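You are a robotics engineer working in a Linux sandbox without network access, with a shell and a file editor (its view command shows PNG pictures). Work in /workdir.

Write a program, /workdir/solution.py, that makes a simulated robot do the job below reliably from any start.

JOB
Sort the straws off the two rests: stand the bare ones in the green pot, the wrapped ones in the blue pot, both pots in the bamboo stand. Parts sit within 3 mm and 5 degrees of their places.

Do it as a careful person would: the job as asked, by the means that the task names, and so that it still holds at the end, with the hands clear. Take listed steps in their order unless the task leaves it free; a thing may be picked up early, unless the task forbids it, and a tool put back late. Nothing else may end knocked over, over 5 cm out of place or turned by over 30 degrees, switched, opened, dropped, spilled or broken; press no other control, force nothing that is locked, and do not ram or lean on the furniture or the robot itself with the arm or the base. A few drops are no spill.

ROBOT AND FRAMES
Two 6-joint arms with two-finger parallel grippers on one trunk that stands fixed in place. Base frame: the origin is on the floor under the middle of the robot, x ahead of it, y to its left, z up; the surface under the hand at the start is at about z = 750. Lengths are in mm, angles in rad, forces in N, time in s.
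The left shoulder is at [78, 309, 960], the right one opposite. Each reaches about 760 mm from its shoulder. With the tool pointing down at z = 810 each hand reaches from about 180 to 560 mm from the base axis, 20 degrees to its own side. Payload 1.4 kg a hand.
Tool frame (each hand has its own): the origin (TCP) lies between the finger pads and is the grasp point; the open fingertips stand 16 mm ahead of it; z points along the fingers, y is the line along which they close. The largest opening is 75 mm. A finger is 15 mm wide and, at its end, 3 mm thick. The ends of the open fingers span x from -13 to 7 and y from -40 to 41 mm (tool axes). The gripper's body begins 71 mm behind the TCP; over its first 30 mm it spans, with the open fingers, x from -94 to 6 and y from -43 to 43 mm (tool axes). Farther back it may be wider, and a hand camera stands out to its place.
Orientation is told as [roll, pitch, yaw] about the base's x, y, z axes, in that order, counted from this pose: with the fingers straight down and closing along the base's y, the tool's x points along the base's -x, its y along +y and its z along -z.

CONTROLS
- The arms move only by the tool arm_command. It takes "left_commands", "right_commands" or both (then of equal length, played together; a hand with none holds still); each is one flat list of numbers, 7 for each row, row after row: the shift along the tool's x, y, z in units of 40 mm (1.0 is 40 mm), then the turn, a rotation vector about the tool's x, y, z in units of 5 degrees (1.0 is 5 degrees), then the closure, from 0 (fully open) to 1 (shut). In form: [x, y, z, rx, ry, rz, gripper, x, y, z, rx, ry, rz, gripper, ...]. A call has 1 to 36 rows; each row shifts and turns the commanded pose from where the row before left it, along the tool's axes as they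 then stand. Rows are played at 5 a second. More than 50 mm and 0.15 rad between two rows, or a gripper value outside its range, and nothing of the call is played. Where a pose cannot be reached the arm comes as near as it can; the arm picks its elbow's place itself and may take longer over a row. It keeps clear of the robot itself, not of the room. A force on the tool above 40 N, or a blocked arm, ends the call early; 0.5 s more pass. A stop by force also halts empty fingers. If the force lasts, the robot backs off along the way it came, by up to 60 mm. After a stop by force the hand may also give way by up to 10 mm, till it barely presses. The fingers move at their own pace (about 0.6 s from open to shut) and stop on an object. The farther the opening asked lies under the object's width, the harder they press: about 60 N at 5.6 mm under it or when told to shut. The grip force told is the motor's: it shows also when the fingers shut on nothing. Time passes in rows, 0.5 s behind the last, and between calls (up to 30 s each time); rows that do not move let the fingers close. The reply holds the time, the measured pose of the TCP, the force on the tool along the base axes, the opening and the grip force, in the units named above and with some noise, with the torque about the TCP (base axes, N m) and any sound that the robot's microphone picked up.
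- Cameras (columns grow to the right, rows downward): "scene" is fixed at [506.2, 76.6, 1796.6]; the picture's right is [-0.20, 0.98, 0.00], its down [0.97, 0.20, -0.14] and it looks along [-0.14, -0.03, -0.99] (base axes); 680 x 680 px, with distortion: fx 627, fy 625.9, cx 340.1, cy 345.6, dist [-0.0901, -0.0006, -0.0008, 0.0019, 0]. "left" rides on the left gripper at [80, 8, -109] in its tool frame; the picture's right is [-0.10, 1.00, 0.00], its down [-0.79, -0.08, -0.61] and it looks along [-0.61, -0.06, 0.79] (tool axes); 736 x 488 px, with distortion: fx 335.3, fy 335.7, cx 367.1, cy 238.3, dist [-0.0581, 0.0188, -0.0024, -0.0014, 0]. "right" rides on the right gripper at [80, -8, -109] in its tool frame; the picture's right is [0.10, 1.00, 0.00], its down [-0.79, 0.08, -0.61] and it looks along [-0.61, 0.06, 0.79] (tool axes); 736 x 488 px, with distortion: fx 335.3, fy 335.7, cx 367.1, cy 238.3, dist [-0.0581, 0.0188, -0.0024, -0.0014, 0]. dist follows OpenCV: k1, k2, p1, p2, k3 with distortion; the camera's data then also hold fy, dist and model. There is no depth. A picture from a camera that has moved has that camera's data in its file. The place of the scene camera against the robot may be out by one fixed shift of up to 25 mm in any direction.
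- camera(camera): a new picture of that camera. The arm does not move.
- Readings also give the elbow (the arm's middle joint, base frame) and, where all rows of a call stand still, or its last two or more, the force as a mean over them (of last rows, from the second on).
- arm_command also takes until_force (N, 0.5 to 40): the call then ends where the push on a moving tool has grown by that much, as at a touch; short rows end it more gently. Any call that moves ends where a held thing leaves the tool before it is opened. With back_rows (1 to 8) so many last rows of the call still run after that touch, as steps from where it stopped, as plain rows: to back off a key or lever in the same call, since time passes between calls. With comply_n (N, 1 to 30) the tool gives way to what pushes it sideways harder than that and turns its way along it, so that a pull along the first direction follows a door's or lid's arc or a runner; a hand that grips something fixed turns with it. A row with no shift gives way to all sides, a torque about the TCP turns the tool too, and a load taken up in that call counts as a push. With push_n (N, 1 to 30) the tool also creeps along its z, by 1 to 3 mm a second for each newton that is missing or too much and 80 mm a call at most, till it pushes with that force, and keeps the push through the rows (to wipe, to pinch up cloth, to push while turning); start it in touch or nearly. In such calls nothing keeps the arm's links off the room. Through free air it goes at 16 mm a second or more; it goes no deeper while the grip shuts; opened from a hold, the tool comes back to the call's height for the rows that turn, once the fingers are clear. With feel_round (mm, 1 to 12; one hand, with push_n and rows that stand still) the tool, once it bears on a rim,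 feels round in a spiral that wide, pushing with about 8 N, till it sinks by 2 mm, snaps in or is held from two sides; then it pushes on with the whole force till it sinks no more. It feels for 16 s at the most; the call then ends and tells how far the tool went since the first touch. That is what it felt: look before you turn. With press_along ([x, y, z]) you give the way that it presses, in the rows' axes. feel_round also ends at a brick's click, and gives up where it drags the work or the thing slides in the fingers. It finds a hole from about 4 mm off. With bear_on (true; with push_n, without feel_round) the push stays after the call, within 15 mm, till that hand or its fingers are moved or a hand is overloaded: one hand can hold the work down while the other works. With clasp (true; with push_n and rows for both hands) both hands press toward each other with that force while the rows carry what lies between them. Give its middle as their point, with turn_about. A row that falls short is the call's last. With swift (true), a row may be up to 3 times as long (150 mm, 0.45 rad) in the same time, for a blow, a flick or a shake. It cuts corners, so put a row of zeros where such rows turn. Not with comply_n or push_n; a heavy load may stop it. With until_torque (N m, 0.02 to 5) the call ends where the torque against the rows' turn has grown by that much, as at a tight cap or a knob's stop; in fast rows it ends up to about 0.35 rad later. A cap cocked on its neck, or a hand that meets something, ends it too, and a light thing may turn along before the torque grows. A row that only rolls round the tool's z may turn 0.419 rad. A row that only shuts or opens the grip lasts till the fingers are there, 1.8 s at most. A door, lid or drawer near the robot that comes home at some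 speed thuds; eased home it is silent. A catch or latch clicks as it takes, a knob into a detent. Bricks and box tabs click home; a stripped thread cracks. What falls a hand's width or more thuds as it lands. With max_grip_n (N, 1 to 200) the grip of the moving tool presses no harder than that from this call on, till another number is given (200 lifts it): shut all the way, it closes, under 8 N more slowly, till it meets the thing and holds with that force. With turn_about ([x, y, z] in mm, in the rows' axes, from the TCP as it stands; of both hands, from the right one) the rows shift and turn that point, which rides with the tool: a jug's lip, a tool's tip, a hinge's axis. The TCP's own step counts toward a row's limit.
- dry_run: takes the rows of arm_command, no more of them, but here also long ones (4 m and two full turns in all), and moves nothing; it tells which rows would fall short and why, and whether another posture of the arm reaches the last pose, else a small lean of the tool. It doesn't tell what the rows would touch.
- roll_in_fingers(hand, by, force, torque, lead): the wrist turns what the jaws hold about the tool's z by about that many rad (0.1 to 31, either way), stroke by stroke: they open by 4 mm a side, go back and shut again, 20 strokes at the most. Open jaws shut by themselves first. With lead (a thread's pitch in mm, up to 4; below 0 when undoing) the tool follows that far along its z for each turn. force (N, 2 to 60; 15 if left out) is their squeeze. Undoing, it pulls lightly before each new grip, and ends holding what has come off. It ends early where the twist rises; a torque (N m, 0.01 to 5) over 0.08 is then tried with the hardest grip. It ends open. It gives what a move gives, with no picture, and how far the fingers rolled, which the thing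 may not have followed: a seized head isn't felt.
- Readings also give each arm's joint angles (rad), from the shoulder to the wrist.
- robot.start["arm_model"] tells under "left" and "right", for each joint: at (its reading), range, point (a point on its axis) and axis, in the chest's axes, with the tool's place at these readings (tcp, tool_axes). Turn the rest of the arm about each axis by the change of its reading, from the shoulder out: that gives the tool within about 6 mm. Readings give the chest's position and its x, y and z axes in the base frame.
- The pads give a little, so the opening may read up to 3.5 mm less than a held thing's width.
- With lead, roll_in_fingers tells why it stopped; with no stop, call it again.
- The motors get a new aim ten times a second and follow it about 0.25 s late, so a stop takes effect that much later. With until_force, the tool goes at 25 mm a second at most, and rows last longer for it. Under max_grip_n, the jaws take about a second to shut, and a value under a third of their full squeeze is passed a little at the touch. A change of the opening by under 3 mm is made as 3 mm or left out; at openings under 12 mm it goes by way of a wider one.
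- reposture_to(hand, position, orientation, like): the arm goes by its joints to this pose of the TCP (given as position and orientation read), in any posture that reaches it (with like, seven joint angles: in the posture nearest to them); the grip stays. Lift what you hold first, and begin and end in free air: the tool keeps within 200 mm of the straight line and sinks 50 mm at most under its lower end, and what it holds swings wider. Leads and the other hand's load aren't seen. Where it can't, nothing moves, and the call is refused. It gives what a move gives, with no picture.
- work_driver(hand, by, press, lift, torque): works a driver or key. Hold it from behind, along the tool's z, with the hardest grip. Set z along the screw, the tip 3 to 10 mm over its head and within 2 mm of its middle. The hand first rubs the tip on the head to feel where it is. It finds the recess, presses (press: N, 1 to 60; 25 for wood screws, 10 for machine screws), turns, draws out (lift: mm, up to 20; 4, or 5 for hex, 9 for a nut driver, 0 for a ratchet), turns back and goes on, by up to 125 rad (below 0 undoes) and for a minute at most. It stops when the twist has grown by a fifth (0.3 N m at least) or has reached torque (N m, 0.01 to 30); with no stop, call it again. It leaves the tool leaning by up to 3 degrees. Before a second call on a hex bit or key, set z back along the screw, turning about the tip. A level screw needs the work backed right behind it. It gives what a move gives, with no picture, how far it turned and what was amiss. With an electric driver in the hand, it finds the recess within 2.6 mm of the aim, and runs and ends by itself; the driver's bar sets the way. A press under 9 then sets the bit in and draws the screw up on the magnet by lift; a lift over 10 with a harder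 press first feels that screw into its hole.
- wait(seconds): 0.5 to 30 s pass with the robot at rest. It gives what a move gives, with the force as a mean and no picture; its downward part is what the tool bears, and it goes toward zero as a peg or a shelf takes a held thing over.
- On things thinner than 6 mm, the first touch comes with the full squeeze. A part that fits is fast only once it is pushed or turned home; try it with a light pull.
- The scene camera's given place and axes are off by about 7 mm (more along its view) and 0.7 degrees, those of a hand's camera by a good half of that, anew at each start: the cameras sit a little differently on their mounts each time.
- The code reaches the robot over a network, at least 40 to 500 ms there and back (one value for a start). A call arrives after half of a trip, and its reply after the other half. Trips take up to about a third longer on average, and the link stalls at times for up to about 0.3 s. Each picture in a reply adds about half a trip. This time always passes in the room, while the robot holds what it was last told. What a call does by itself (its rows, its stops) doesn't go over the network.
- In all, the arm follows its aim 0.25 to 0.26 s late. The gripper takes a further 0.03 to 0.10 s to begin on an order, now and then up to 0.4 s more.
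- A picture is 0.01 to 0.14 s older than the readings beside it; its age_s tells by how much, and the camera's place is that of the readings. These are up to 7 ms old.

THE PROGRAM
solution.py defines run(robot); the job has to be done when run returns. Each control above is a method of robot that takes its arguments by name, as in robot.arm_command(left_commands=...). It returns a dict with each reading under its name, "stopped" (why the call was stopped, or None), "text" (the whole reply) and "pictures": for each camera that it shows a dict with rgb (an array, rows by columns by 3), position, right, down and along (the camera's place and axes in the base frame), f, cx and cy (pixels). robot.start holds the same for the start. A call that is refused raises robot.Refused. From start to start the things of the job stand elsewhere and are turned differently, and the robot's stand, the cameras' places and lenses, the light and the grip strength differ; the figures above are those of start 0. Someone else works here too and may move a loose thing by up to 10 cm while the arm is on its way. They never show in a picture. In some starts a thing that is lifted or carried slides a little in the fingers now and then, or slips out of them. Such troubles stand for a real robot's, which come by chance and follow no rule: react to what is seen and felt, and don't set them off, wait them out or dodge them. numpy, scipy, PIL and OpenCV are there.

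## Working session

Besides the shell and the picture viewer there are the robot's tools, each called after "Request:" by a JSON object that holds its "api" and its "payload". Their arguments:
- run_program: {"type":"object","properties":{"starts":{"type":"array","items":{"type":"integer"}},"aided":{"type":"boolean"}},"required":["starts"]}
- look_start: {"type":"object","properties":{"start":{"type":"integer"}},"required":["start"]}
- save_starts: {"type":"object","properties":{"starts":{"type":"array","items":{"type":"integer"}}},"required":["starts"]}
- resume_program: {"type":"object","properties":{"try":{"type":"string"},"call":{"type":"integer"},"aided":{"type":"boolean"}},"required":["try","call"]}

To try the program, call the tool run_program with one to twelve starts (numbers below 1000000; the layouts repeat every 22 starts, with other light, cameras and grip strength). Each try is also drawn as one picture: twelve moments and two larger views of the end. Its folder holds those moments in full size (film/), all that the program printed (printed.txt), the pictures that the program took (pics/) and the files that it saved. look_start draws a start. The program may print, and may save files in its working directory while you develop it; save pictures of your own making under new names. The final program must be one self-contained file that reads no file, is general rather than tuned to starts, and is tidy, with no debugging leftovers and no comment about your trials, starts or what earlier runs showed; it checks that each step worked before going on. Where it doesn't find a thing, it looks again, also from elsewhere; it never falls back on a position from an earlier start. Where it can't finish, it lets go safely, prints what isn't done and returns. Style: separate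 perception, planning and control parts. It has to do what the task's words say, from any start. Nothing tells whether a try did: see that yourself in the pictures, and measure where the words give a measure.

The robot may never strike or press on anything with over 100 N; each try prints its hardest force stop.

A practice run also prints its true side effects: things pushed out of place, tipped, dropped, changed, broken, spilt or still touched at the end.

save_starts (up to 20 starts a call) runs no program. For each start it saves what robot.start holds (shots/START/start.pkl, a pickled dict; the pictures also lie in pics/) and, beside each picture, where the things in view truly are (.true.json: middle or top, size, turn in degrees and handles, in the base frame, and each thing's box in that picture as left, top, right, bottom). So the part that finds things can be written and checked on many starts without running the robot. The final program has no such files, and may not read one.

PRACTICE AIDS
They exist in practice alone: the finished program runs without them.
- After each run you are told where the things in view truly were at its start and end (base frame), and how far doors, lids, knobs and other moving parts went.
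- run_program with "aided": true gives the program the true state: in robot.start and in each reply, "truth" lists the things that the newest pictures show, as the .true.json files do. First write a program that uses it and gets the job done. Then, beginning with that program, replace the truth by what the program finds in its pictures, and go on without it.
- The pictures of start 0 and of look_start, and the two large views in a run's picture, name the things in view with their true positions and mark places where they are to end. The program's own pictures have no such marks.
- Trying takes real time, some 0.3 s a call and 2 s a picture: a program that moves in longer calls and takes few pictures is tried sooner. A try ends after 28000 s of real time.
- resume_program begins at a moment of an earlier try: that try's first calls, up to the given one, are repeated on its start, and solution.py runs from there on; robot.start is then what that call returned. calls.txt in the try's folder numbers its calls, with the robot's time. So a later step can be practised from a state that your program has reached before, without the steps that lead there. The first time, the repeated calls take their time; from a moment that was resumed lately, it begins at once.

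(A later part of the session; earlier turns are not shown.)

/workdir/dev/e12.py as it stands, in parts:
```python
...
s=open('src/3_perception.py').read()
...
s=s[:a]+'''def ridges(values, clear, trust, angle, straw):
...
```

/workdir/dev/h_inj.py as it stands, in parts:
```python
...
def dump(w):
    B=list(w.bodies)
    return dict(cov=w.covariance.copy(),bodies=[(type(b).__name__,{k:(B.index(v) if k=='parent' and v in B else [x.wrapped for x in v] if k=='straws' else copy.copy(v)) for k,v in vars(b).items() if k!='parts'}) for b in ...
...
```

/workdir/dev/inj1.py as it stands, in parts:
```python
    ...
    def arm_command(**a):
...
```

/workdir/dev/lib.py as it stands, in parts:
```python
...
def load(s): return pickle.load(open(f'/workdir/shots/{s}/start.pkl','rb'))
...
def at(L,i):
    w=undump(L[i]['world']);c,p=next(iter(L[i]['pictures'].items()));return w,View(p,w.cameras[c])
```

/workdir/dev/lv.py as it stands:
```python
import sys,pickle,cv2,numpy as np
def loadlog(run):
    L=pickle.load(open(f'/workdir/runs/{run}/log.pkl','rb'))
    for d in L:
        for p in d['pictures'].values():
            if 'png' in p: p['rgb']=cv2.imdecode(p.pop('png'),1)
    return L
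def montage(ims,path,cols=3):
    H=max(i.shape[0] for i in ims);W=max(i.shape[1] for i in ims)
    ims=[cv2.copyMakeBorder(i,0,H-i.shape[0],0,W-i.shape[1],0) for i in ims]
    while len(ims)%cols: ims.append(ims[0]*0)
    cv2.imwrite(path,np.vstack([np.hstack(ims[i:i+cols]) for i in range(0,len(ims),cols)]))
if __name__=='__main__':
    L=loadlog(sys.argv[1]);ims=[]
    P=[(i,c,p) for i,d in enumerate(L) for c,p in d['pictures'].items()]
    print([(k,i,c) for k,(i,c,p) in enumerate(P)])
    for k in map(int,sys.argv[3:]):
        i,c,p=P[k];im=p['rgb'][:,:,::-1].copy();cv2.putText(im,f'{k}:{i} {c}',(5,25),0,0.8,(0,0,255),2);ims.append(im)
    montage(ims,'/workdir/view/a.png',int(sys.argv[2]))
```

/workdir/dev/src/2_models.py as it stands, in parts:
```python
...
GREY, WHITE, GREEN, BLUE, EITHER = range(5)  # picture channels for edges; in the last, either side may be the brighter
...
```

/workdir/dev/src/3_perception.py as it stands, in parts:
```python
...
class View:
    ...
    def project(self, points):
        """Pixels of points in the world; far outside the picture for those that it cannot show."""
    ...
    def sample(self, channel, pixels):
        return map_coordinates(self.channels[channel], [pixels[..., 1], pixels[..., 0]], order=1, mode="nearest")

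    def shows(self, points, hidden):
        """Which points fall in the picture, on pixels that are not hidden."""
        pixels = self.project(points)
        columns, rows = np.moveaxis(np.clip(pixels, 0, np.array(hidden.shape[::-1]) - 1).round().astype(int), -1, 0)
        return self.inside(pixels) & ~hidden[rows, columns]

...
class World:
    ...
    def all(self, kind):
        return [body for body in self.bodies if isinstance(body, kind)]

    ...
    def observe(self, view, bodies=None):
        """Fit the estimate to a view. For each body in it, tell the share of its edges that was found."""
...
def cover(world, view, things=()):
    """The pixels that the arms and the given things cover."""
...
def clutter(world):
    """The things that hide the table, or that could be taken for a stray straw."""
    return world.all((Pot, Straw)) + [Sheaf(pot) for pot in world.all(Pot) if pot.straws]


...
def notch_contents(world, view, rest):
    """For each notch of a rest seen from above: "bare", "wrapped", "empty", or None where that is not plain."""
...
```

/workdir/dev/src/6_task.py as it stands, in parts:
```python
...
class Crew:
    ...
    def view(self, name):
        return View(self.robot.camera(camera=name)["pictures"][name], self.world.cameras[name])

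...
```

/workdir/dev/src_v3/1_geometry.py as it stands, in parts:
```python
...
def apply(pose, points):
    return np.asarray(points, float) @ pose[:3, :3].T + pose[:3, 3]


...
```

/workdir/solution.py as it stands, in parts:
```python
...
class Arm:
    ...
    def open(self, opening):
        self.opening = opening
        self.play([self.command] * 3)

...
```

View /workdir/view/a.png

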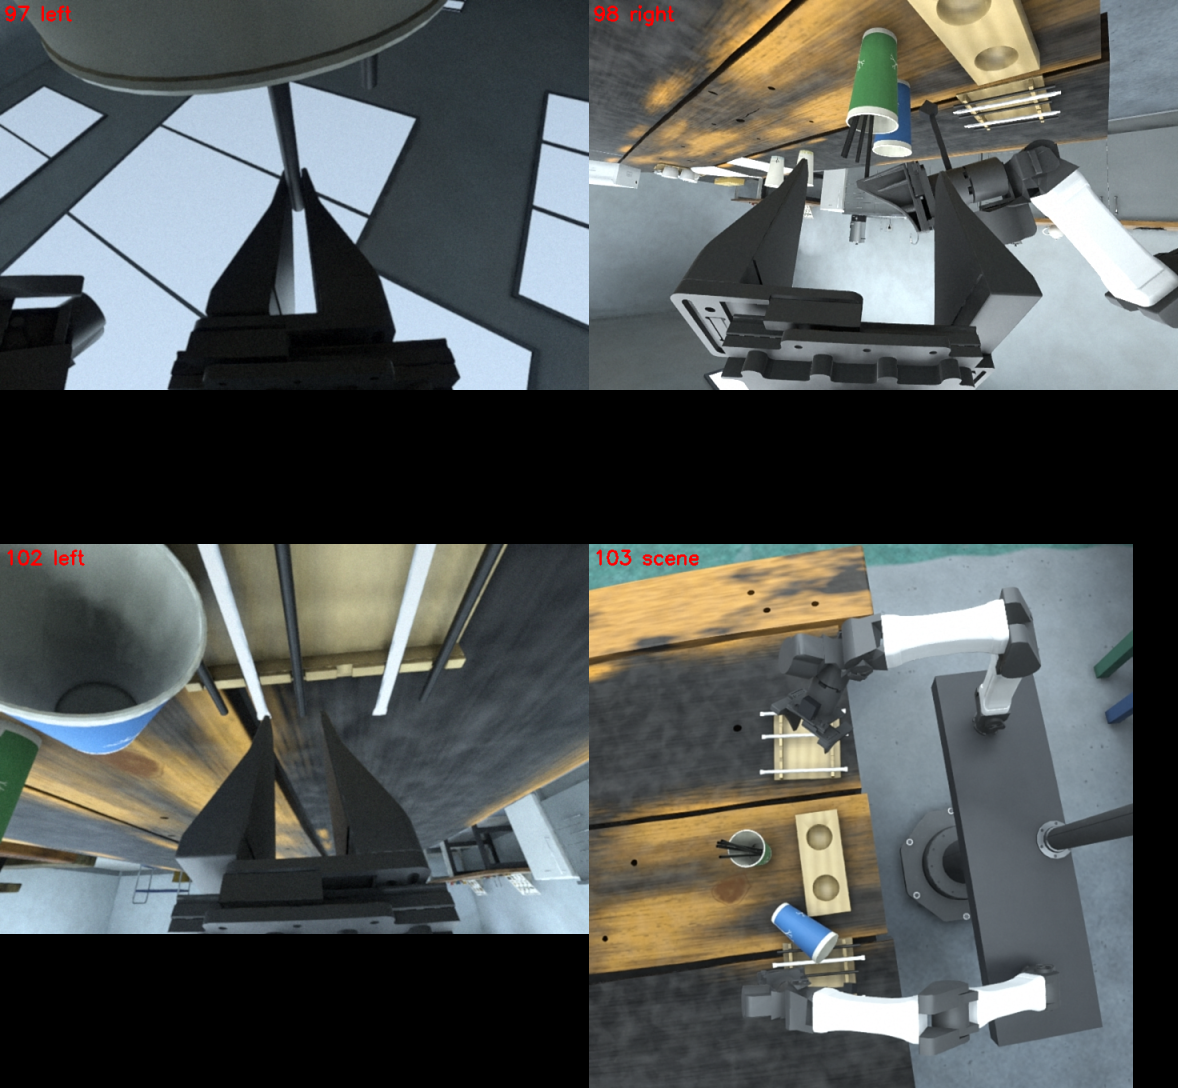

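```bash
cd /workdir/dev; sed -n 97,104p ../runs/012_start93/calls.txt | cut -c1-200; ls ../runs/012_start93; python - <<'E'
from lib import *
L=loadlog('012_start93')
c=L[101]['args']['left_commands']
print(L[101]['text'][:1500])
open('/workdir/solution.py','w').write(f'''
import numpy as np
C={c!r}
def run(robot):
    R=np.array(C).reshape(-1,7)
    robot.camera(camera="scene")
    for a,b in ((0,10),(10,12),(12,14),(14,16),(16,18),(18,20),(20,24),(24,32)):
        r=robot.arm_command(left_commands=[float(x) for x in R[a:b].ravel()])
        print(b,r["left_position"],r["left_orientation"],r["left_force"],r["left_joint angles"])
        robot.camera(camera="scene");robot.camera(camera="right")
''')
E
```

```text
97 228.9 s camera
98 229.4 s camera
99 231.8 s arm_command
100 233.8 s arm_command
101 241.4 s arm_command
102 241.8 s camera
103 242.6 s camera
104 248.2 s arm_command
calls.txt
dev.txt
film
film.png
log.pkl
pics
printed.txt
solution.py
clock: 241.4
left_position: [587.2, 225.8, 835.2]
left_orientation: [0.007, -0.402, -0.044]
left_force: [-5.4, 1.3, 0.2]
left_moment: [-0.02, -0.05, -0.03]
left_grip_width: 26.6
left_finger_force: 0.0
left_joint angles: [0.147, 0.927, 0.0, 1.063, 0.754, 1.618, 0.094]
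left_elbow: [289.0, 266.0, 1118.2]
right_position: [463.0, -261.6, 1040.6]
right_orientation: [0.065, -0.815, 0.705]
right_force: [0.2, 0.1, 0.4]
right_moment: [-0.05, -0.02, 0.0]
right_grip_width: 74.9
right_finger_force: 0.0
right_joint angles: [-0.084, 0.112, 0.0, 1.599, 0.833, 0.976, -0.628]
right_elbow: [109.3, -304.1, 1221.9]
left joints allow a turn about the tool's z of: [2.094, -1.92]
chest position: [0.0, -0.1, 960.0]
chest axes: [[1.0, 0.0, 0.0], [0.0, 1.0, 0.0], [0.0, 0.0, 1.0]]
```

Request:
{"api": "resume_program", "payload": {"try": "012_start93", "call": 100}}

```text
start 93: the program ran to its end; ended at 256 s after 25 calls; force stops 0; side effects: none; picture: runs/013_start93/film.png
truly, at the start (base frame, mm): green paper pot middle [648.0, -75.0, 824.0], turned 127.0 degrees; bare straw middle [545.0, 234.0, 771.0], turned -93.0 degrees; bare straw middle [544.0, 327.0, 771.0], turned -93.0 degrees; bare straw middle [495.0, -295.0, 771.0], turned -96.0 degrees; bare straw middle [485.0, -388.0, 771.0], turned -96.0 degrees; bare straw middle [531.0, 172.0, 771.0], turned -93.0 degrees; bare straw middle [501.0, -327.0, 771.0], turned -96.0 degrees; bare straw middle [532.0, 265.0, 771.0], turned -93.0 degrees; blue paper pot middle [712.0, 56.0, 824.0], turned -99.0 degrees; sleeved straw middle [547.0, 296.0, 772.0], turned -93.0 degrees; sleeved straw middle [497.0, -420.0, 772.0], turned -96.0 degrees; sleeved straw middle [536.0, 203.0, 772.0], turned -93.0 degrees; sleeved straw middle [513.0, -266.0, 772.0], turned -96.0 degrees; sleeved straw middle [499.0, -358.0, 772.0], turned -96.0 degrees; straw rest middle [540.0, 249.0, 761.0], turned -93.0 degrees; straw rest middle [497.0, -342.0, 761.0], turned -96.0 degrees
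truly, at the end (base frame, mm): green paper pot middle [648.0, -75.0, 824.0], turned 127.0 degrees; bare straw middle [545.0, 234.0, 771.0], turned -93.0 degrees; bare straw middle [544.0, 327.0, 771.0], turned -93.0 degrees; bare straw middle [667.0, -86.0, 851.0], turned -68.0 degrees; bare straw middle [671.0, -79.0, 851.0], turned -72.0 degrees; bare straw middle [531.0, 173.0, 771.0], turned -93.0 degrees; bare straw middle [672.0, -65.0, 853.0], turned -68.0 degrees; bare straw middle [661.0, -79.0, 851.0], turned -124.0 degrees; blue paper pot middle [561.0, 125.0, 798.0], turned -148.0 degrees; sleeved straw middle [547.0, 296.0, 772.0], turned -93.0 degrees; sleeved straw middle [497.0, -420.0, 772.0], turned -96.0 degrees; sleeved straw middle [536.0, 203.0, 772.0], turned -93.0 degrees; sleeved straw middle [513.0, -266.0, 772.0], turned -96.0 degrees; sleeved straw middle [499.0, -358.0, 772.0], turned -96.0 degrees; straw rest middle [540.0, 249.0, 761.0], turned -93.0 degrees; bamboo stand middle [495.0, -30.0, 765.0], turned -90.0 degrees
10 [599.6, 6.7, 1027.4] [-2.852, -1.466, 2.382] [-2.7, 1.4, 0.8] [0.506, 0.557, 0.0, 1.831, -0.916, 1.607, 0.026]
12 [615.7, 31.1, 997.3] [-0.482, -1.494, 0.063] [-4.0, 1.3, -1.3] [0.457, 0.567, 0.0, 1.763, -0.691, 1.609, 0.038]
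14 [624.2, 61.1, 967.3] [-0.131, -1.323, -0.234] [-4.3, 1.6, -0.2] [0.408, 0.579, 0.0, 1.691, -0.456, 1.609, 0.042]
16 [622.2, 96.1, 938.0] [-0.077, -1.135, -0.223] [-3.7, 1.4, 0.1] [0.354, 0.592, 0.0, 1.628, -0.213, 1.613, 0.056]
18 [613.7, 131.7, 914.4] [-0.047, -0.953, -0.19] [-5.8, 3.1, 0.2] [0.304, 0.611, 0.0, 1.553, 0.024, 1.616, 0.066]
20 [595.3, 166.1, 898.5] [-0.028, -0.78, -0.148] [-1.1, -0.6, 1.5] [0.253, 0.62, 0.0, 1.494, 0.25, 1.616, 0.075]
24 [553.9, 219.0, 885.3] [0.002, -0.496, -0.075] [-5.8, 1.0, 1.0] [0.171, 0.644, 0.0, 1.381, 0.623, 1.62, 0.086]
32 [586.8, 226.3, 836.1] [0.009, -0.403, -0.044] [-5.5, 0.1, -0.3] [0.147, 0.922, 0.0, 1.07, 0.749, 1.62, 0.094]
```

```bash
cd /workdir; ls runs/013_start93/pics | head -40; python - <<'E'
import cv2,glob,numpy as np
fs=sorted(glob.glob('/workdir/runs/013_start93/pics/*scene.png'))[-9:]
ims=[]
for f in fs:
    im=cv2.imread(f)[250:650,100:500].copy();cv2.putText(im,f.split('/')[-1],(5,20),0,0.6,(0,0,255),2);ims.append(im)
cv2.imwrite('/workdir/view/a.png',np.vstack([np.hstack(ims[i:i+3]) for i in (0,3,6)]))
E
```

```text
128_scene.json
128_scene.png
130_scene.json
130_scene.png
131_right.json
131_right.png
133_scene.json
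133_scene.png
134_right.json
134_right.png
136_scene.json
136_scene.png
137_right.json
137_right.png
139_scene.json
139_scene.png
140_right.json
140_right.png
142_scene.json
142_scene.png
143_right.json
143_right.png
145_scene.json
145_scene.png
146_right.json
146_right.png
148_scene.json
148_scene.png
149_right.json
149_right.png
151_scene.json
151_scene.png
152_right.json
152_right.png
```

View /workdir/view/a.png

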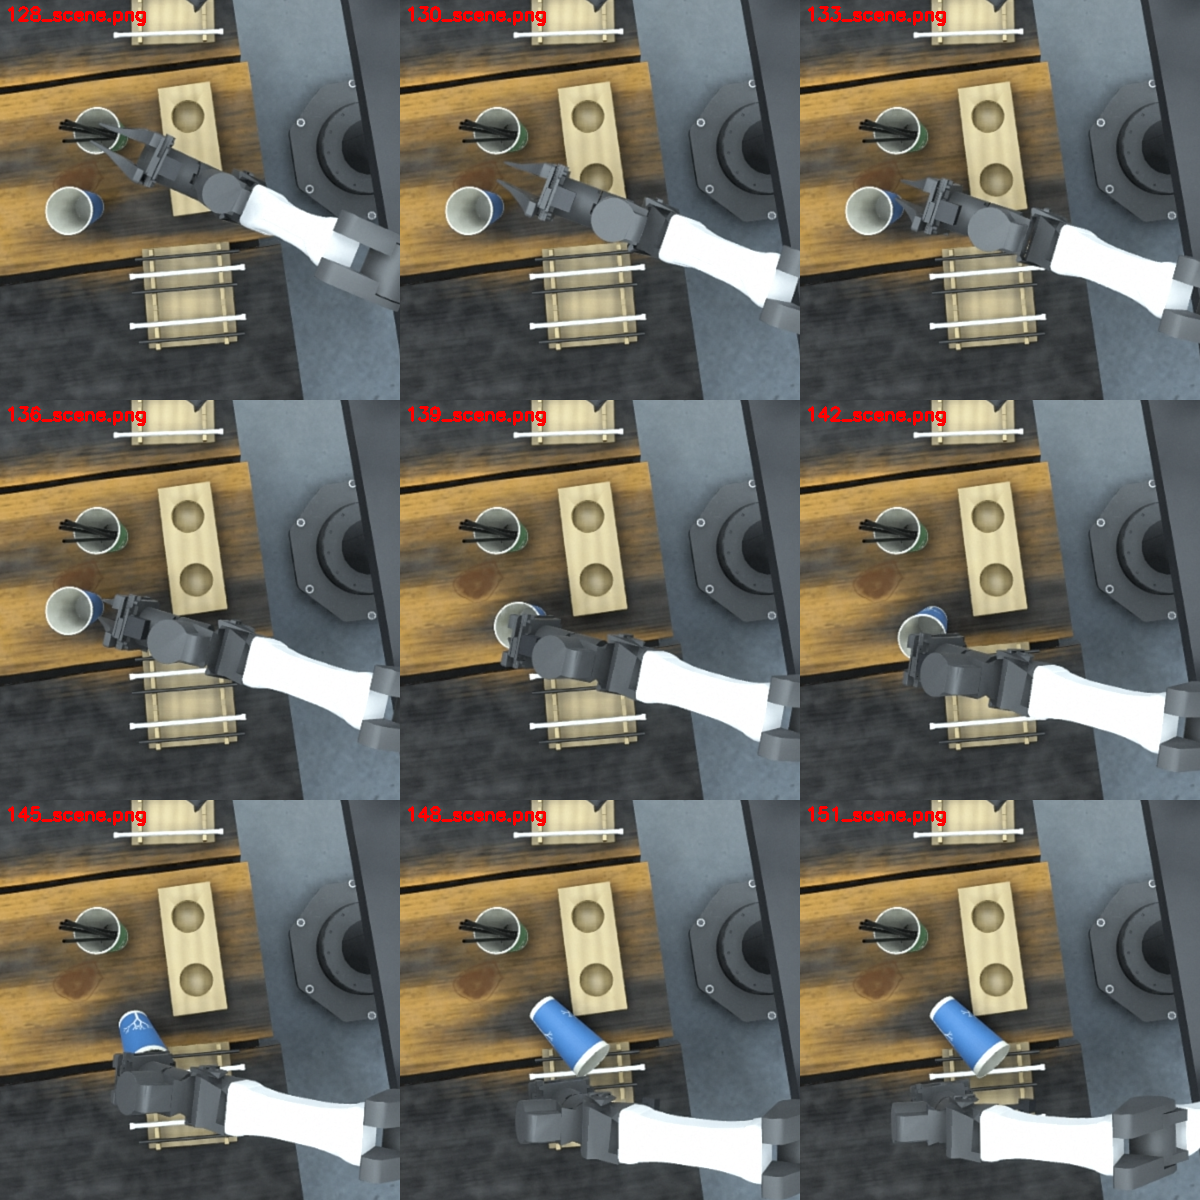

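```bash
cd /workdir; python - <<'E'
import cv2,glob,numpy as np
ims=[]
for k in (134,137,140,143):
    f=f'/workdir/runs/013_start93/pics/{k}_right.png'
    im=cv2.resize(cv2.imread(f)[0:300,280:620][::-1,::-1],None,fx=1.7,fy=1.7);cv2.putText(im,f.split('/')[-1],(5,20),0,0.6,(0,0,255),2);ims.append(im)
cv2.imwrite('/workdir/view/a.png',np.vstack([np.hstack(ims[i:i+2]) for i in (0,2)]))
E
```

```text
(no output)
```

View /workdir/view/a.png

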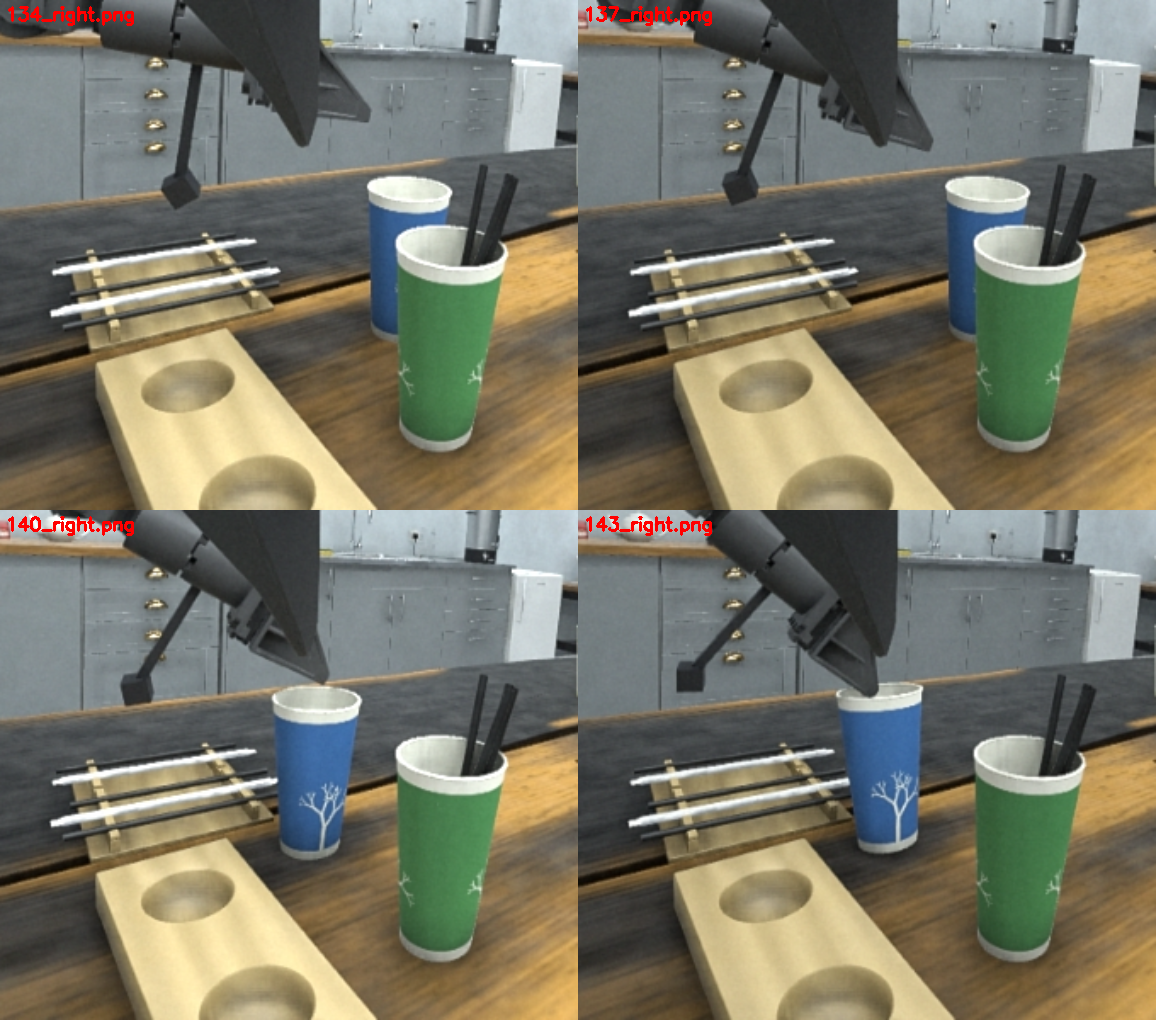

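```bash
cd /workdir/dev; grep -n -A25 "STOCK 14" ../runs/012_start91/dev.txt | head -60; python - <<'E'
from lib import *
L=loadlog('012_start91')
ims=[]
for i,l in enumerate(L):
    if 'scene' in l['pictures'] and 'world' in l:
        w,v=at(L,i);w.observe(v,w.all((Stand,Rest,Pot))) if w.all(Rest) else None
        print(i,[notch_contents(w,v,r) for r in w.all(Rest)])
        if len(ims)<3: ims.append(cv2.resize(np.clip(v.lens['rgb'],0,255).astype(np.uint8)[100:600,220:440,::-1],None,fx=2,fy=2,interpolation=cv2.INTER_CUBIC))
cv2.imwrite('/workdir/view/a.png',np.hstack(ims))
E
```

```text
41:STOCK 144
42-  found rest [ 426.9 -375.7  750. ]
43-  cand True 1.9 [ 428. -398.]
44-  stray 152 wrapped straw [ 430.3 -389.   775.7] True 
45-  cand True 1.7 [466. 150.]
46-  cand False 1.2 [442. 530.]
47-  stock 3 {False: 0, True: 2}
48-SORT 152 right wrapped straw drop 38  t=37
49-  155 right 
50-  shut 159 7.2 5.7
51-  164 left *wrapped_straw=0.70 blue_pot=1.00 lean 1.7  
52-  167 left *wrapped_straw=0.87 blue_pot=1.00 lean 1.8  
53-SORT 169 right wrapped straw drop 44  t=39
54-  171 right wrapped_straw=1.00 rest=0.87 
55-  shut 176 6.6 28.6
56-  181 left *wrapped_straw=0.75 blue_pot=0.97 lean 4.8  
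57-  184 left *wrapped_straw=1.00 blue_pot=0.96 lean 4.7  
58-SORT 186 left wrapped straw drop 50  t=42
59-  189 left rest=0.98 wrapped_straw=1.00 
60-  shut 193 6.6 37.9
61-  197 right *wrapped_straw=1.00 blue_pot=0.73 lean 10.2  
62-  200 right *wrapped_straw=1.00 blue_pot=0.71 lean 10.1  
63-STOCK 202
64-  found rest [471.1 194.1 750. ]
65-  found rest [ 427.2 -375.8  750. ]
66-  cand True 1.6 [466. 150.]
15 []
147 [['empty', 'empty', 'empty', 'empty', None, 'empty'], ['wrapped', 'empty', 'empty', 'empty', 'empty', 'empty']]
205 [['empty', 'empty', 'empty', 'empty', 'empty', 'empty'], ['empty', 'empty', 'empty', 'empty', 'empty', 'empty']]
276 [['empty', 'empty', 'empty', 'empty', 'empty', 'empty'], ['empty', 'empty', 'empty', 'empty', 'empty', 'empty']]
277 [['empty', 'empty', 'empty', 'empty', 'empty', 'empty'], ['empty', 'empty', 'empty', 'empty', 'empty', 'empty']]
```

View /workdir/view/a.png

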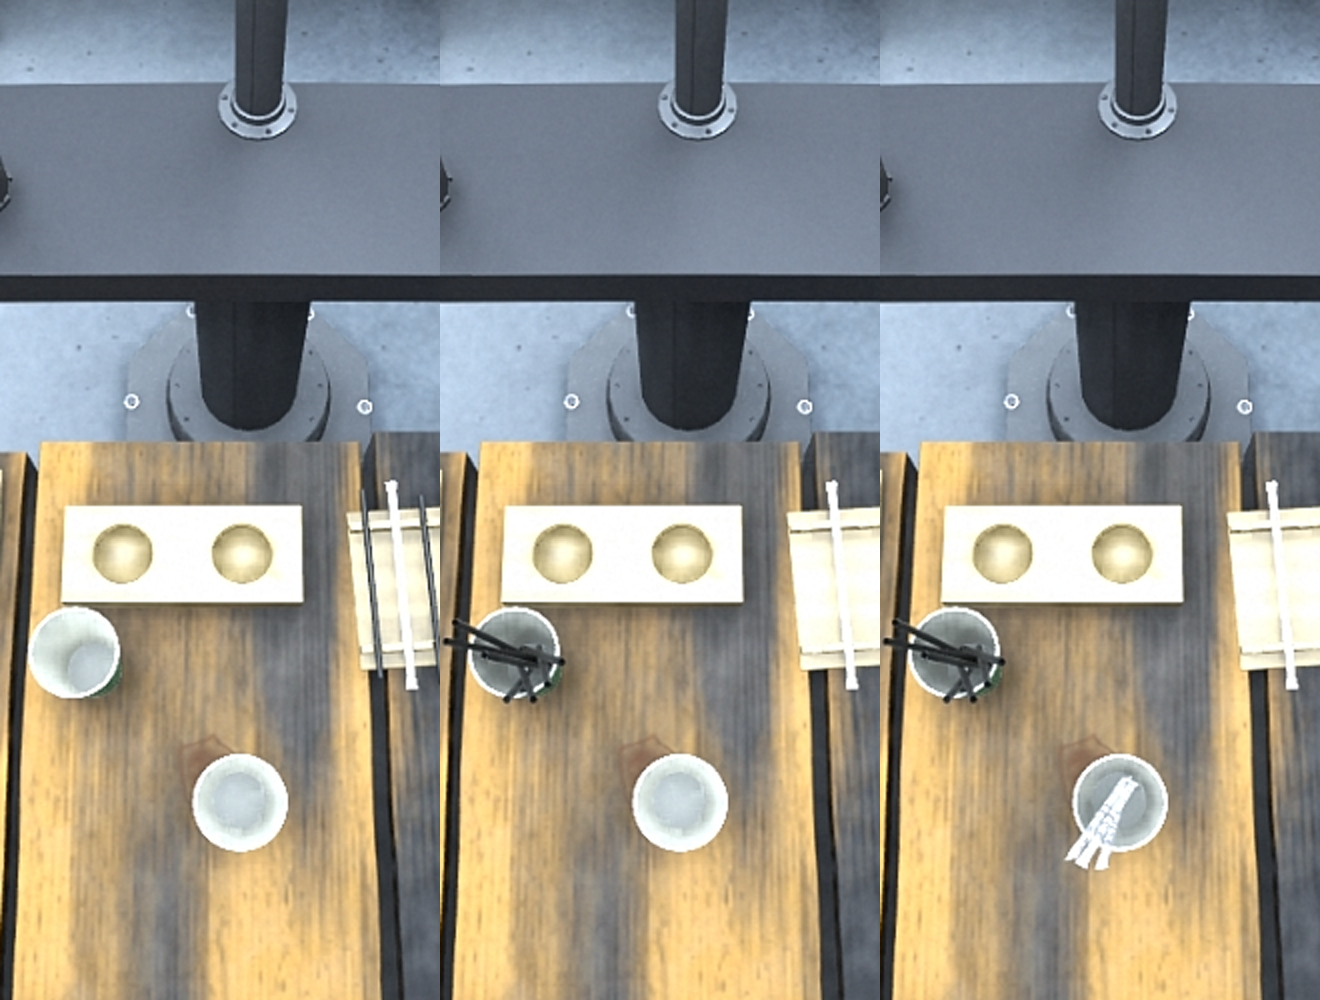

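```bash
cd /workdir/dev; ls ../runs; cat t25.py t26.py t1.py; cat lv.py | head -40
```

```text
003_start19
004_start0
005_start0
005_start14
005_start8
006_start15
007_start1
007_start2
007_start21
007_start3
007_start4
007_start9
008_start1
008_start11
009_start23
009_start28
009_start33
009_start35
009_start39
009_start42
010_start49
010_start50
010_start51
010_start54
010_start55
010_start57
010_start61
010_start64
011_start66
011_start68
011_start71
011_start77
012_start88
012_start89
012_start90
012_start91
012_start92
012_start93
012_start94
012_start95
012_start96
012_start97
012_start98
013_start93
from lib import *
import os
R=[];ims=[]
for run in sorted(os.listdir('/workdir/runs')):
    if run<'009': continue
    L=pickle.load(open(f'/workdir/runs/{run}/log.pkl','rb'))
    for i,d in enumerate(L):
        if 'scene' in d['pictures'] and 'world' in d and i>33: R.append((run,i,d['world'],d['pictures']['scene']))
pickle.dump(R,open('scenes.pkl','wb'));print(len(R))
from lib import *
R=pickle.load(open('scenes.pkl','rb'));S=[];ims=[]
for run,i,d,p in R:
    w=undump(d);p=dict(p);p['rgb']=cv2.imdecode(p.pop('png'),1);v=View(p,w.cameras['scene'])
    st=[t for t in w.all((Stand,Rest,Pot)) if not isinstance(t.parent,Hand)]
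    sh=w.observe(v,st)
    for t in w.all(Pot):
        if t in sh:
            S.append((sh[t],len(t.straws),t.colour,t.place[2]>754))
            if sh[t]<0.66:
                print(run,i,t.name,len(t.straws),'%.2f'%sh[t],end='; ')
                if len(ims)<16 and (not ims or last!=(run,t.name)):
                    last=(run,t.name);c=v.project(t.place+100*UP).round().astype(int);k=5
                    raw=cv2.resize(p['rgb'][c[1]-50:c[1]+50,c[0]-50:c[0]+50,::-1],None,fx=4,fy=4,interpolation=cv2.INTER_CUBIC)
                    o=Outline(w,v,[t]);dd,f=w._nearest_edges(v,o,np.full(len(o.pixels),3.))
                    for q,g in zip(o.pixels,f&(abs(dd)<1.3)): cv2.circle(raw,tuple(((q-c+50.375)*4).astype(int)),2,(0,255,0) if g else (0,0,255),-1)
                    cv2.putText(raw,f'{run[4:]} {i}',(5,20),0,0.6,(0,0,255),2);ims.append(raw)
S=np.array(S,float);print()
for c in (GREEN,BLUE):
    for full in (0,1):
        m=(S[:,2]==c)&((S[:,1]>2)==full);print(c,full,m.sum(),np.percentile(S[m,0],[0,5,25,50,75]))
montage(ims,'/workdir/view/a.png',4)
from lib import *
ims=[]
for s in map(int,sys.argv[1:]):
    t0=time.time();d=load(s);w=World(d);v=View(d['pictures']['scene'],w.cameras['scene']);tr=truth(s)
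    out=[]
    for b in (Stand('stand',None),Rest('r1',None),Rest('r2',None),Pot('p1',None),Pot('p2',None)):
        if locate(w,v,b):
            e=min((np.linalg.norm(x[1][:2]-b.place[:2]),k) for k,x in tr.items())
            out.append(f"{b.name}:{e[1] if e[0]<40 else b.place[:2].round()} {e[0]:.0f}"+(' '+''.join((c or '?')[0] for c in notch_contents(w,v,b)) if isinstance(b,Rest) else ''))
        else: out.append(b.name+' NONE')
    print(s,out,[round(x,2) for x in w.observe(v).values()],'%.1fs'%(time.time()-t0));ims.append(draw(w,v))
montage(ims[:6],'/workdir/view/a.png',3)
import sys,pickle,cv2,numpy as np
def loadlog(run):
    L=pickle.load(open(f'/workdir/runs/{run}/log.pkl','rb'))
    for d in L:
        for p in d['pictures'].values():
            if 'png' in p: p['rgb']=cv2.imdecode(p.pop('png'),1)
    return L
def montage(ims,path,cols=3):
    H=max(i.shape[0] for i in ims);W=max(i.shape[1] for i in ims)
    ims=[cv2.copyMakeBorder(i,0,H-i.shape[0],0,W-i.shape[1],0) for i in ims]
    while len(ims)%cols: ims.append(ims[0]*0)
    cv2.imwrite(path,np.vstack([np.hstack(ims[i:i+cols]) for i in range(0,len(ims),cols)]))
if __name__=='__main__':
    L=loadlog(sys.argv[1]);ims=[]
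    P=[(i,c,p) for i,d in enumerate(L) for c,p in d['pictures'].items()]
    print([(k,i,c) for k,(i,c,p) in enumerate(P)])
    for k in map(int,sys.argv[3:]):
        i,c,p=P[k];im=p['rgb'][:,:,::-1].copy();cv2.putText(im,f'{k}:{i} {c}',(5,25),0,0.8,(0,0,255),2);ims.append(im)
    montage(ims,'/workdir/view/a.png',int(sys.argv[2]))
```

```bash
cd /workdir/dev; cat > t31.py <<'E'
from lib import *
import os
def feats(world,view,rest):
    out=[];hidden=cover(world,view,[t for t in clutter(world) if t.parent is not rest])
    for notch in rest.NOTCHES:
        f=[]
        for ys in (np.linspace(-45,45,13),np.linspace(89,105,7),-np.linspace(89,105,7)):
            line=np.array([[notch,y,rest.STRAW_HEIGHT] for y in ys])
            pts=apply(rest.pose,[line+[o,0,0] for o in (0,-11,11)]);seen=view.shows(pts[0],hidden)
            if seen.sum()<5: f+=[np.nan]*3;continue
            m,*b=view.sample(WHITE,view.project(pts))[:,seen]
            f+=[np.median(m),np.median(np.max(b,0)),np.median(m/np.maximum(np.max(b,0),1))]
        out.append(f)
    return out
R=[];names=[]
for run in sorted(os.listdir('/workdir/runs')):
    if run<'007' or run[:3] in('011','013'): continue
    L=loadlog(run);fs=None
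    for i,d in enumerate(L):
        if not d['pictures'] or 'world' not in d: continue
        c=next(iter(d['pictures']))
        if c!='scene' and i>36: continue
        if run=='012_start93' and i>100: continue
        try: w,v=at(L,i)
        except Exception as e: continue
        if len(w.all(Rest))<2: continue
        if run=='012_start91' and i>150: continue
        sh=w.observe(v)
        for r in w.all(Rest):
            if sh.get(r,0)<0.5 or (c!='scene' and np.linalg.norm(v.camera.place-r.place)>420): continue
            for notch,f in zip(r.NOTCHES,feats(w,v,r)):
                k=[s for s in w.all(Straw) if s.parent is r and abs(s.state[0,3]-notch)<10]
                R.append([c=='scene',0 if not k else 2 if k[0].wrapped else 1,sh.get(k[0],np.nan) if k else np.nan,sh[r]]+f);names.append((run,i))
pickle.dump((R,names),open('notch.pkl','wb'))
E
time python t31.py; cat > t32.py <<'E'
from lib import *
R,names=pickle.load(open('notch.pkl','rb'));R=np.array(R,float)
P=[0,0.5,2,10,50,90,98,99.5,100]
for sc in (1,0):
    for k,n in enumerate(('empty','bare','wrapped')):
        m=(R[:,0]==sc)&(R[:,1]==k);print('scene' if sc else 'hand',n,m.sum())
        if not m.any(): continue
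        X=R[m]
        print('   mid',np.nanpercentile(X[:,6],P));print('   plate',np.nanpercentile(X[:,5],P).round())
        print('   end',np.nanpercentile(np.fmax(X[:,9],X[:,12]),P))
        print('   end-diff/plate',np.nanpercentile(np.fmax(X[:,7]-X[:,8],X[:,10]-X[:,11])/X[:,5],P))
        if k: print('   share',np.nanpercentile(X[:,2],P))
E
python t32.py
```

```text
scene empty 1978
   mid [0.94 0.96 0.97 0.98 0.99 1.   1.03 1.04 1.2 ]
   plate [130. 133. 145. 157. 182. 212. 232. 238. 252.]
   end [0.06 0.26 0.33 0.73 0.99 1.05 1.08 1.11 3.19]
   end-diff/plate [-0.42 -0.3  -0.25 -0.05 -0.    0.02  0.03  0.04  0.83]
scene bare 123
   mid [0.39 0.4  0.41 0.51 0.52 0.58 0.59 0.59 0.6 ]
   plate [118. 125. 135. 154. 201. 202. 203. 203. 203.]
   end [0.93 1.   1.05 1.06 1.16 1.32 1.41 1.57 1.59]
   end-diff/plate [-0.03  0.    0.03  0.06  0.07  0.14  0.19  0.2   0.2 ]
   share [0.5  0.51 0.52 0.67 1.   1.   1.   1.   1.  ]
scene wrapped 551
   mid [0.77 0.89 0.89 1.16 1.36 1.6  1.76 1.86 1.98]
   plate [120. 129. 133. 147. 179. 206. 217. 233. 240.]
   end [2.4  2.41 2.43 2.63 3.13 3.87 4.32 4.59 5.06]
   end-diff/plate [0.63 0.67 0.69 0.72 0.93 1.21 1.35 1.42 1.49]
   share [0.56 0.61 0.61 0.69 1.   1.   1.   1.   1.  ]
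hand empty 0
hand bare 381
   mid [0.29 0.38 0.44 0.56 0.64 0.72 0.8  0.85 0.95]
   plate [ 63.  86. 110. 123. 146. 174. 192. 198. 199.]
   end [0.48 0.5  0.59 0.85 1.22 1.77 2.02 2.31 2.56]
   end-diff/plate [-0.42 -0.39 -0.28 -0.09  0.11  0.34  0.42  0.45  0.46]
   share [0.   0.33 0.5  0.92 1.   1.   1.   1.   1.  ]
hand wrapped 267
   mid [1.18 1.28 1.33 1.43 1.67 1.95 2.09 2.16 2.3 ]
   plate [107. 109. 114. 124. 149. 177. 191. 199. 215.]
   end [1.99 2.1  2.2  2.53 3.46 4.31 4.79 5.11 5.75]
   end-diff/plate [0.75 0.78 0.8  0.92 1.19 1.46 1.56 1.77 1.79]
   share [0.57 0.63 0.72 0.81 1.   1.   1.   1.   1.  ]
real	2m20.235s
user	4m5.851s
sys	0m2.462s
```

```bash
cd /workdir/dev; cat > t33.py <<'E'
from lib import *
R,names=pickle.load(open('notch.pkl','rb'));R=np.array(R,float)
e=np.fmax(R[:,7]-R[:,8],R[:,10]-R[:,11])/R[:,5]
for k in np.where((R[:,0]==1)&(((R[:,1]==2)&(R[:,6]<1.12))|((R[:,1]==0)&((e>0.1)|(R[:,6]>1.06)))))[0]: print(names[k],R[k,:7],round(e[k],2))
E
python t33.py
```

```text
('008_start11', 407) [  1.     2.     0.7    1.   200.67 205.61   0.9 ] 0.7
('008_start11', 410) [  1.     2.     0.7    1.   201.01 207.3    0.89] 0.7
('008_start11', 429) [  1.     2.     0.7    1.   202.14 208.74   0.9 ] 0.69
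('008_start11', 448) [  1.     2.     0.68   1.   201.32 207.38   0.9 ] 0.7
('008_start11', 467) [  1.     2.     0.68   1.   201.54 208.13   0.89] 0.68
('008_start11', 486) [  1.     2.     0.68   1.   201.09 207.36   0.9 ] 0.69
('008_start11', 505) [  1.     2.     0.7    1.   201.79 207.13   0.9 ] 0.69
('008_start11', 524) [  1.     2.     0.7    1.   201.46 207.     0.9 ] 0.69
('008_start11', 543) [  1.     2.     0.7    1.   201.88 206.45   0.9 ] 0.69
('008_start11', 562) [  1.     2.     0.68   1.   201.3  207.03   0.9 ] 0.69
('008_start11', 581) [  1.     2.     0.73   1.   200.94 207.17   0.9 ] 0.69
('008_start11', 600) [  1.     2.     0.73   1.   201.82 206.98   0.9 ] 0.69
('008_start11', 619) [  1.     2.     0.7    1.   201.23 208.42   0.9 ] 0.69
('008_start11', 638) [  1.     2.     0.73   1.   201.57 208.1    0.9 ] 0.69
('008_start11', 657) [  1.     2.     0.7    1.   201.76 208.38   0.9 ] 0.69
('008_start11', 676) [  1.     2.     0.7    1.   201.49 207.65   0.9 ] 0.69
('008_start11', 708) [  1.     2.     0.56   0.97 168.82 212.12   0.77] 0.68
('008_start11', 711) [  1.     2.     0.69   0.99 200.03 205.68   0.89] 0.7
('008_start11', 730) [  1.     2.     0.72   0.99 201.34 205.68   0.89] 0.69
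('008_start11', 749) [  1.     2.     0.72   0.99 201.11 205.     0.89] 0.7
('008_start11', 768) [  1.     2.     0.72   0.99 201.95 205.28   0.89] 0.7
('008_start11', 787) [  1.     2.     0.72   0.99 201.37 204.64   0.89] 0.7
('008_start11', 806) [  1.     2.     0.67   0.99 202.32 206.85   0.89] 0.69
('008_start11', 825) [  1.     2.     0.67   0.99 201.89 205.49   0.89] 0.7
('008_start11', 844) [  1.     2.     0.72   0.99 201.65 205.65   0.89] 0.7
('008_start11', 863) [  1.     2.     0.69   0.99 201.92 206.11   0.89] 0.69
('008_start11', 882) [  1.     2.     0.72   0.99 201.16 204.47   0.89] 0.7
('008_start11', 901) [  1.     2.     0.69   0.99 202.16 205.57   0.89] 0.7
('008_start11', 920) [  1.     2.     0.72   0.98 200.96 205.93   0.89] 0.69
('008_start11', 939) [  1.     2.     0.75   0.99 201.68 205.98   0.89] 0.7
('008_start11', 958) [  1.     2.     0.72   0.99 201.5  205.67   0.9 ] 0.69
('008_start11', 980) [  1.     2.     0.69   0.99 201.38 201.87   0.87] 0.71
('008_start11', 983) [  1.     2.     0.72   0.98 202.26 205.15   0.89] 0.7
('008_start11', 1002) [  1.     2.     0.69   0.99 200.82 206.35   0.9 ] 0.69
('008_start11', 1021) [  1.     2.     0.69   0.99 200.91 204.45   0.89] 0.7
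('008_start11', 1040) [  1.     2.     0.72   0.98 201.79 204.64   0.89] 0.7
('008_start11', 1059) [  1.     2.     0.69   0.98 202.05 205.67   0.89] 0.7
('008_start11', 1078) [  1.     2.     0.72   0.99 201.37 206.18   0.89] 0.69
('008_start11', 1097) [  1.     2.     0.69   0.99 201.09 205.12   0.9 ] 0.7
('008_start11', 1116) [  1.     2.     0.69   0.99 201.68 204.91   0.89] 0.69
('008_start11', 1135) [  1.     2.     0.69   0.99 202.04 203.51   0.9 ] 0.71
('008_start11', 1154) [  1.     2.     0.72   0.99 201.32 205.34   0.89] 0.69
('008_start11', 1173) [  1.     2.     0.75   0.99 202.46 205.79   0.89] 0.7
('008_start11', 1192) [  1.     2.     0.69   0.99 201.4  205.05   0.89] 0.7
('008_start11', 1211) [  1.     2.     0.75   0.99 202.04 204.59   0.89] 0.7
('008_start11', 1230) [  1.     2.     0.69   0.99 201.1  204.58   0.89] 0.7
('008_start11', 1303) [  1.     0.      nan   0.98 241.97 205.01   1.18] 0.78
('008_start11', 1322) [  1.     0.      nan   0.99 241.79 206.5    1.18] 0.77
('009_start23', 255) [  1.     0.      nan   1.   185.69 186.67   0.99] 0.12
('009_start23', 325) [  1.     0.      nan   1.   179.72 180.94   0.99] 0.12
('009_start28', 250) [  1.     0.      nan   0.96 241.44 203.76   1.2 ] 0.83
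('012_start91', 147) [  1.     2.     0.95   0.86 253.29 238.29   1.06] 0.63
('012_start91', 147) [  1.     2.     1.     0.86 253.11 230.59   1.1 ] 0.69
('012_start91', 147) [  1.     2.     0.94   0.83 253.09 237.87   1.07] 0.67
('012_start91', 147) [  1.     2.     0.92   0.83 252.78 240.35   1.05] 0.63
```

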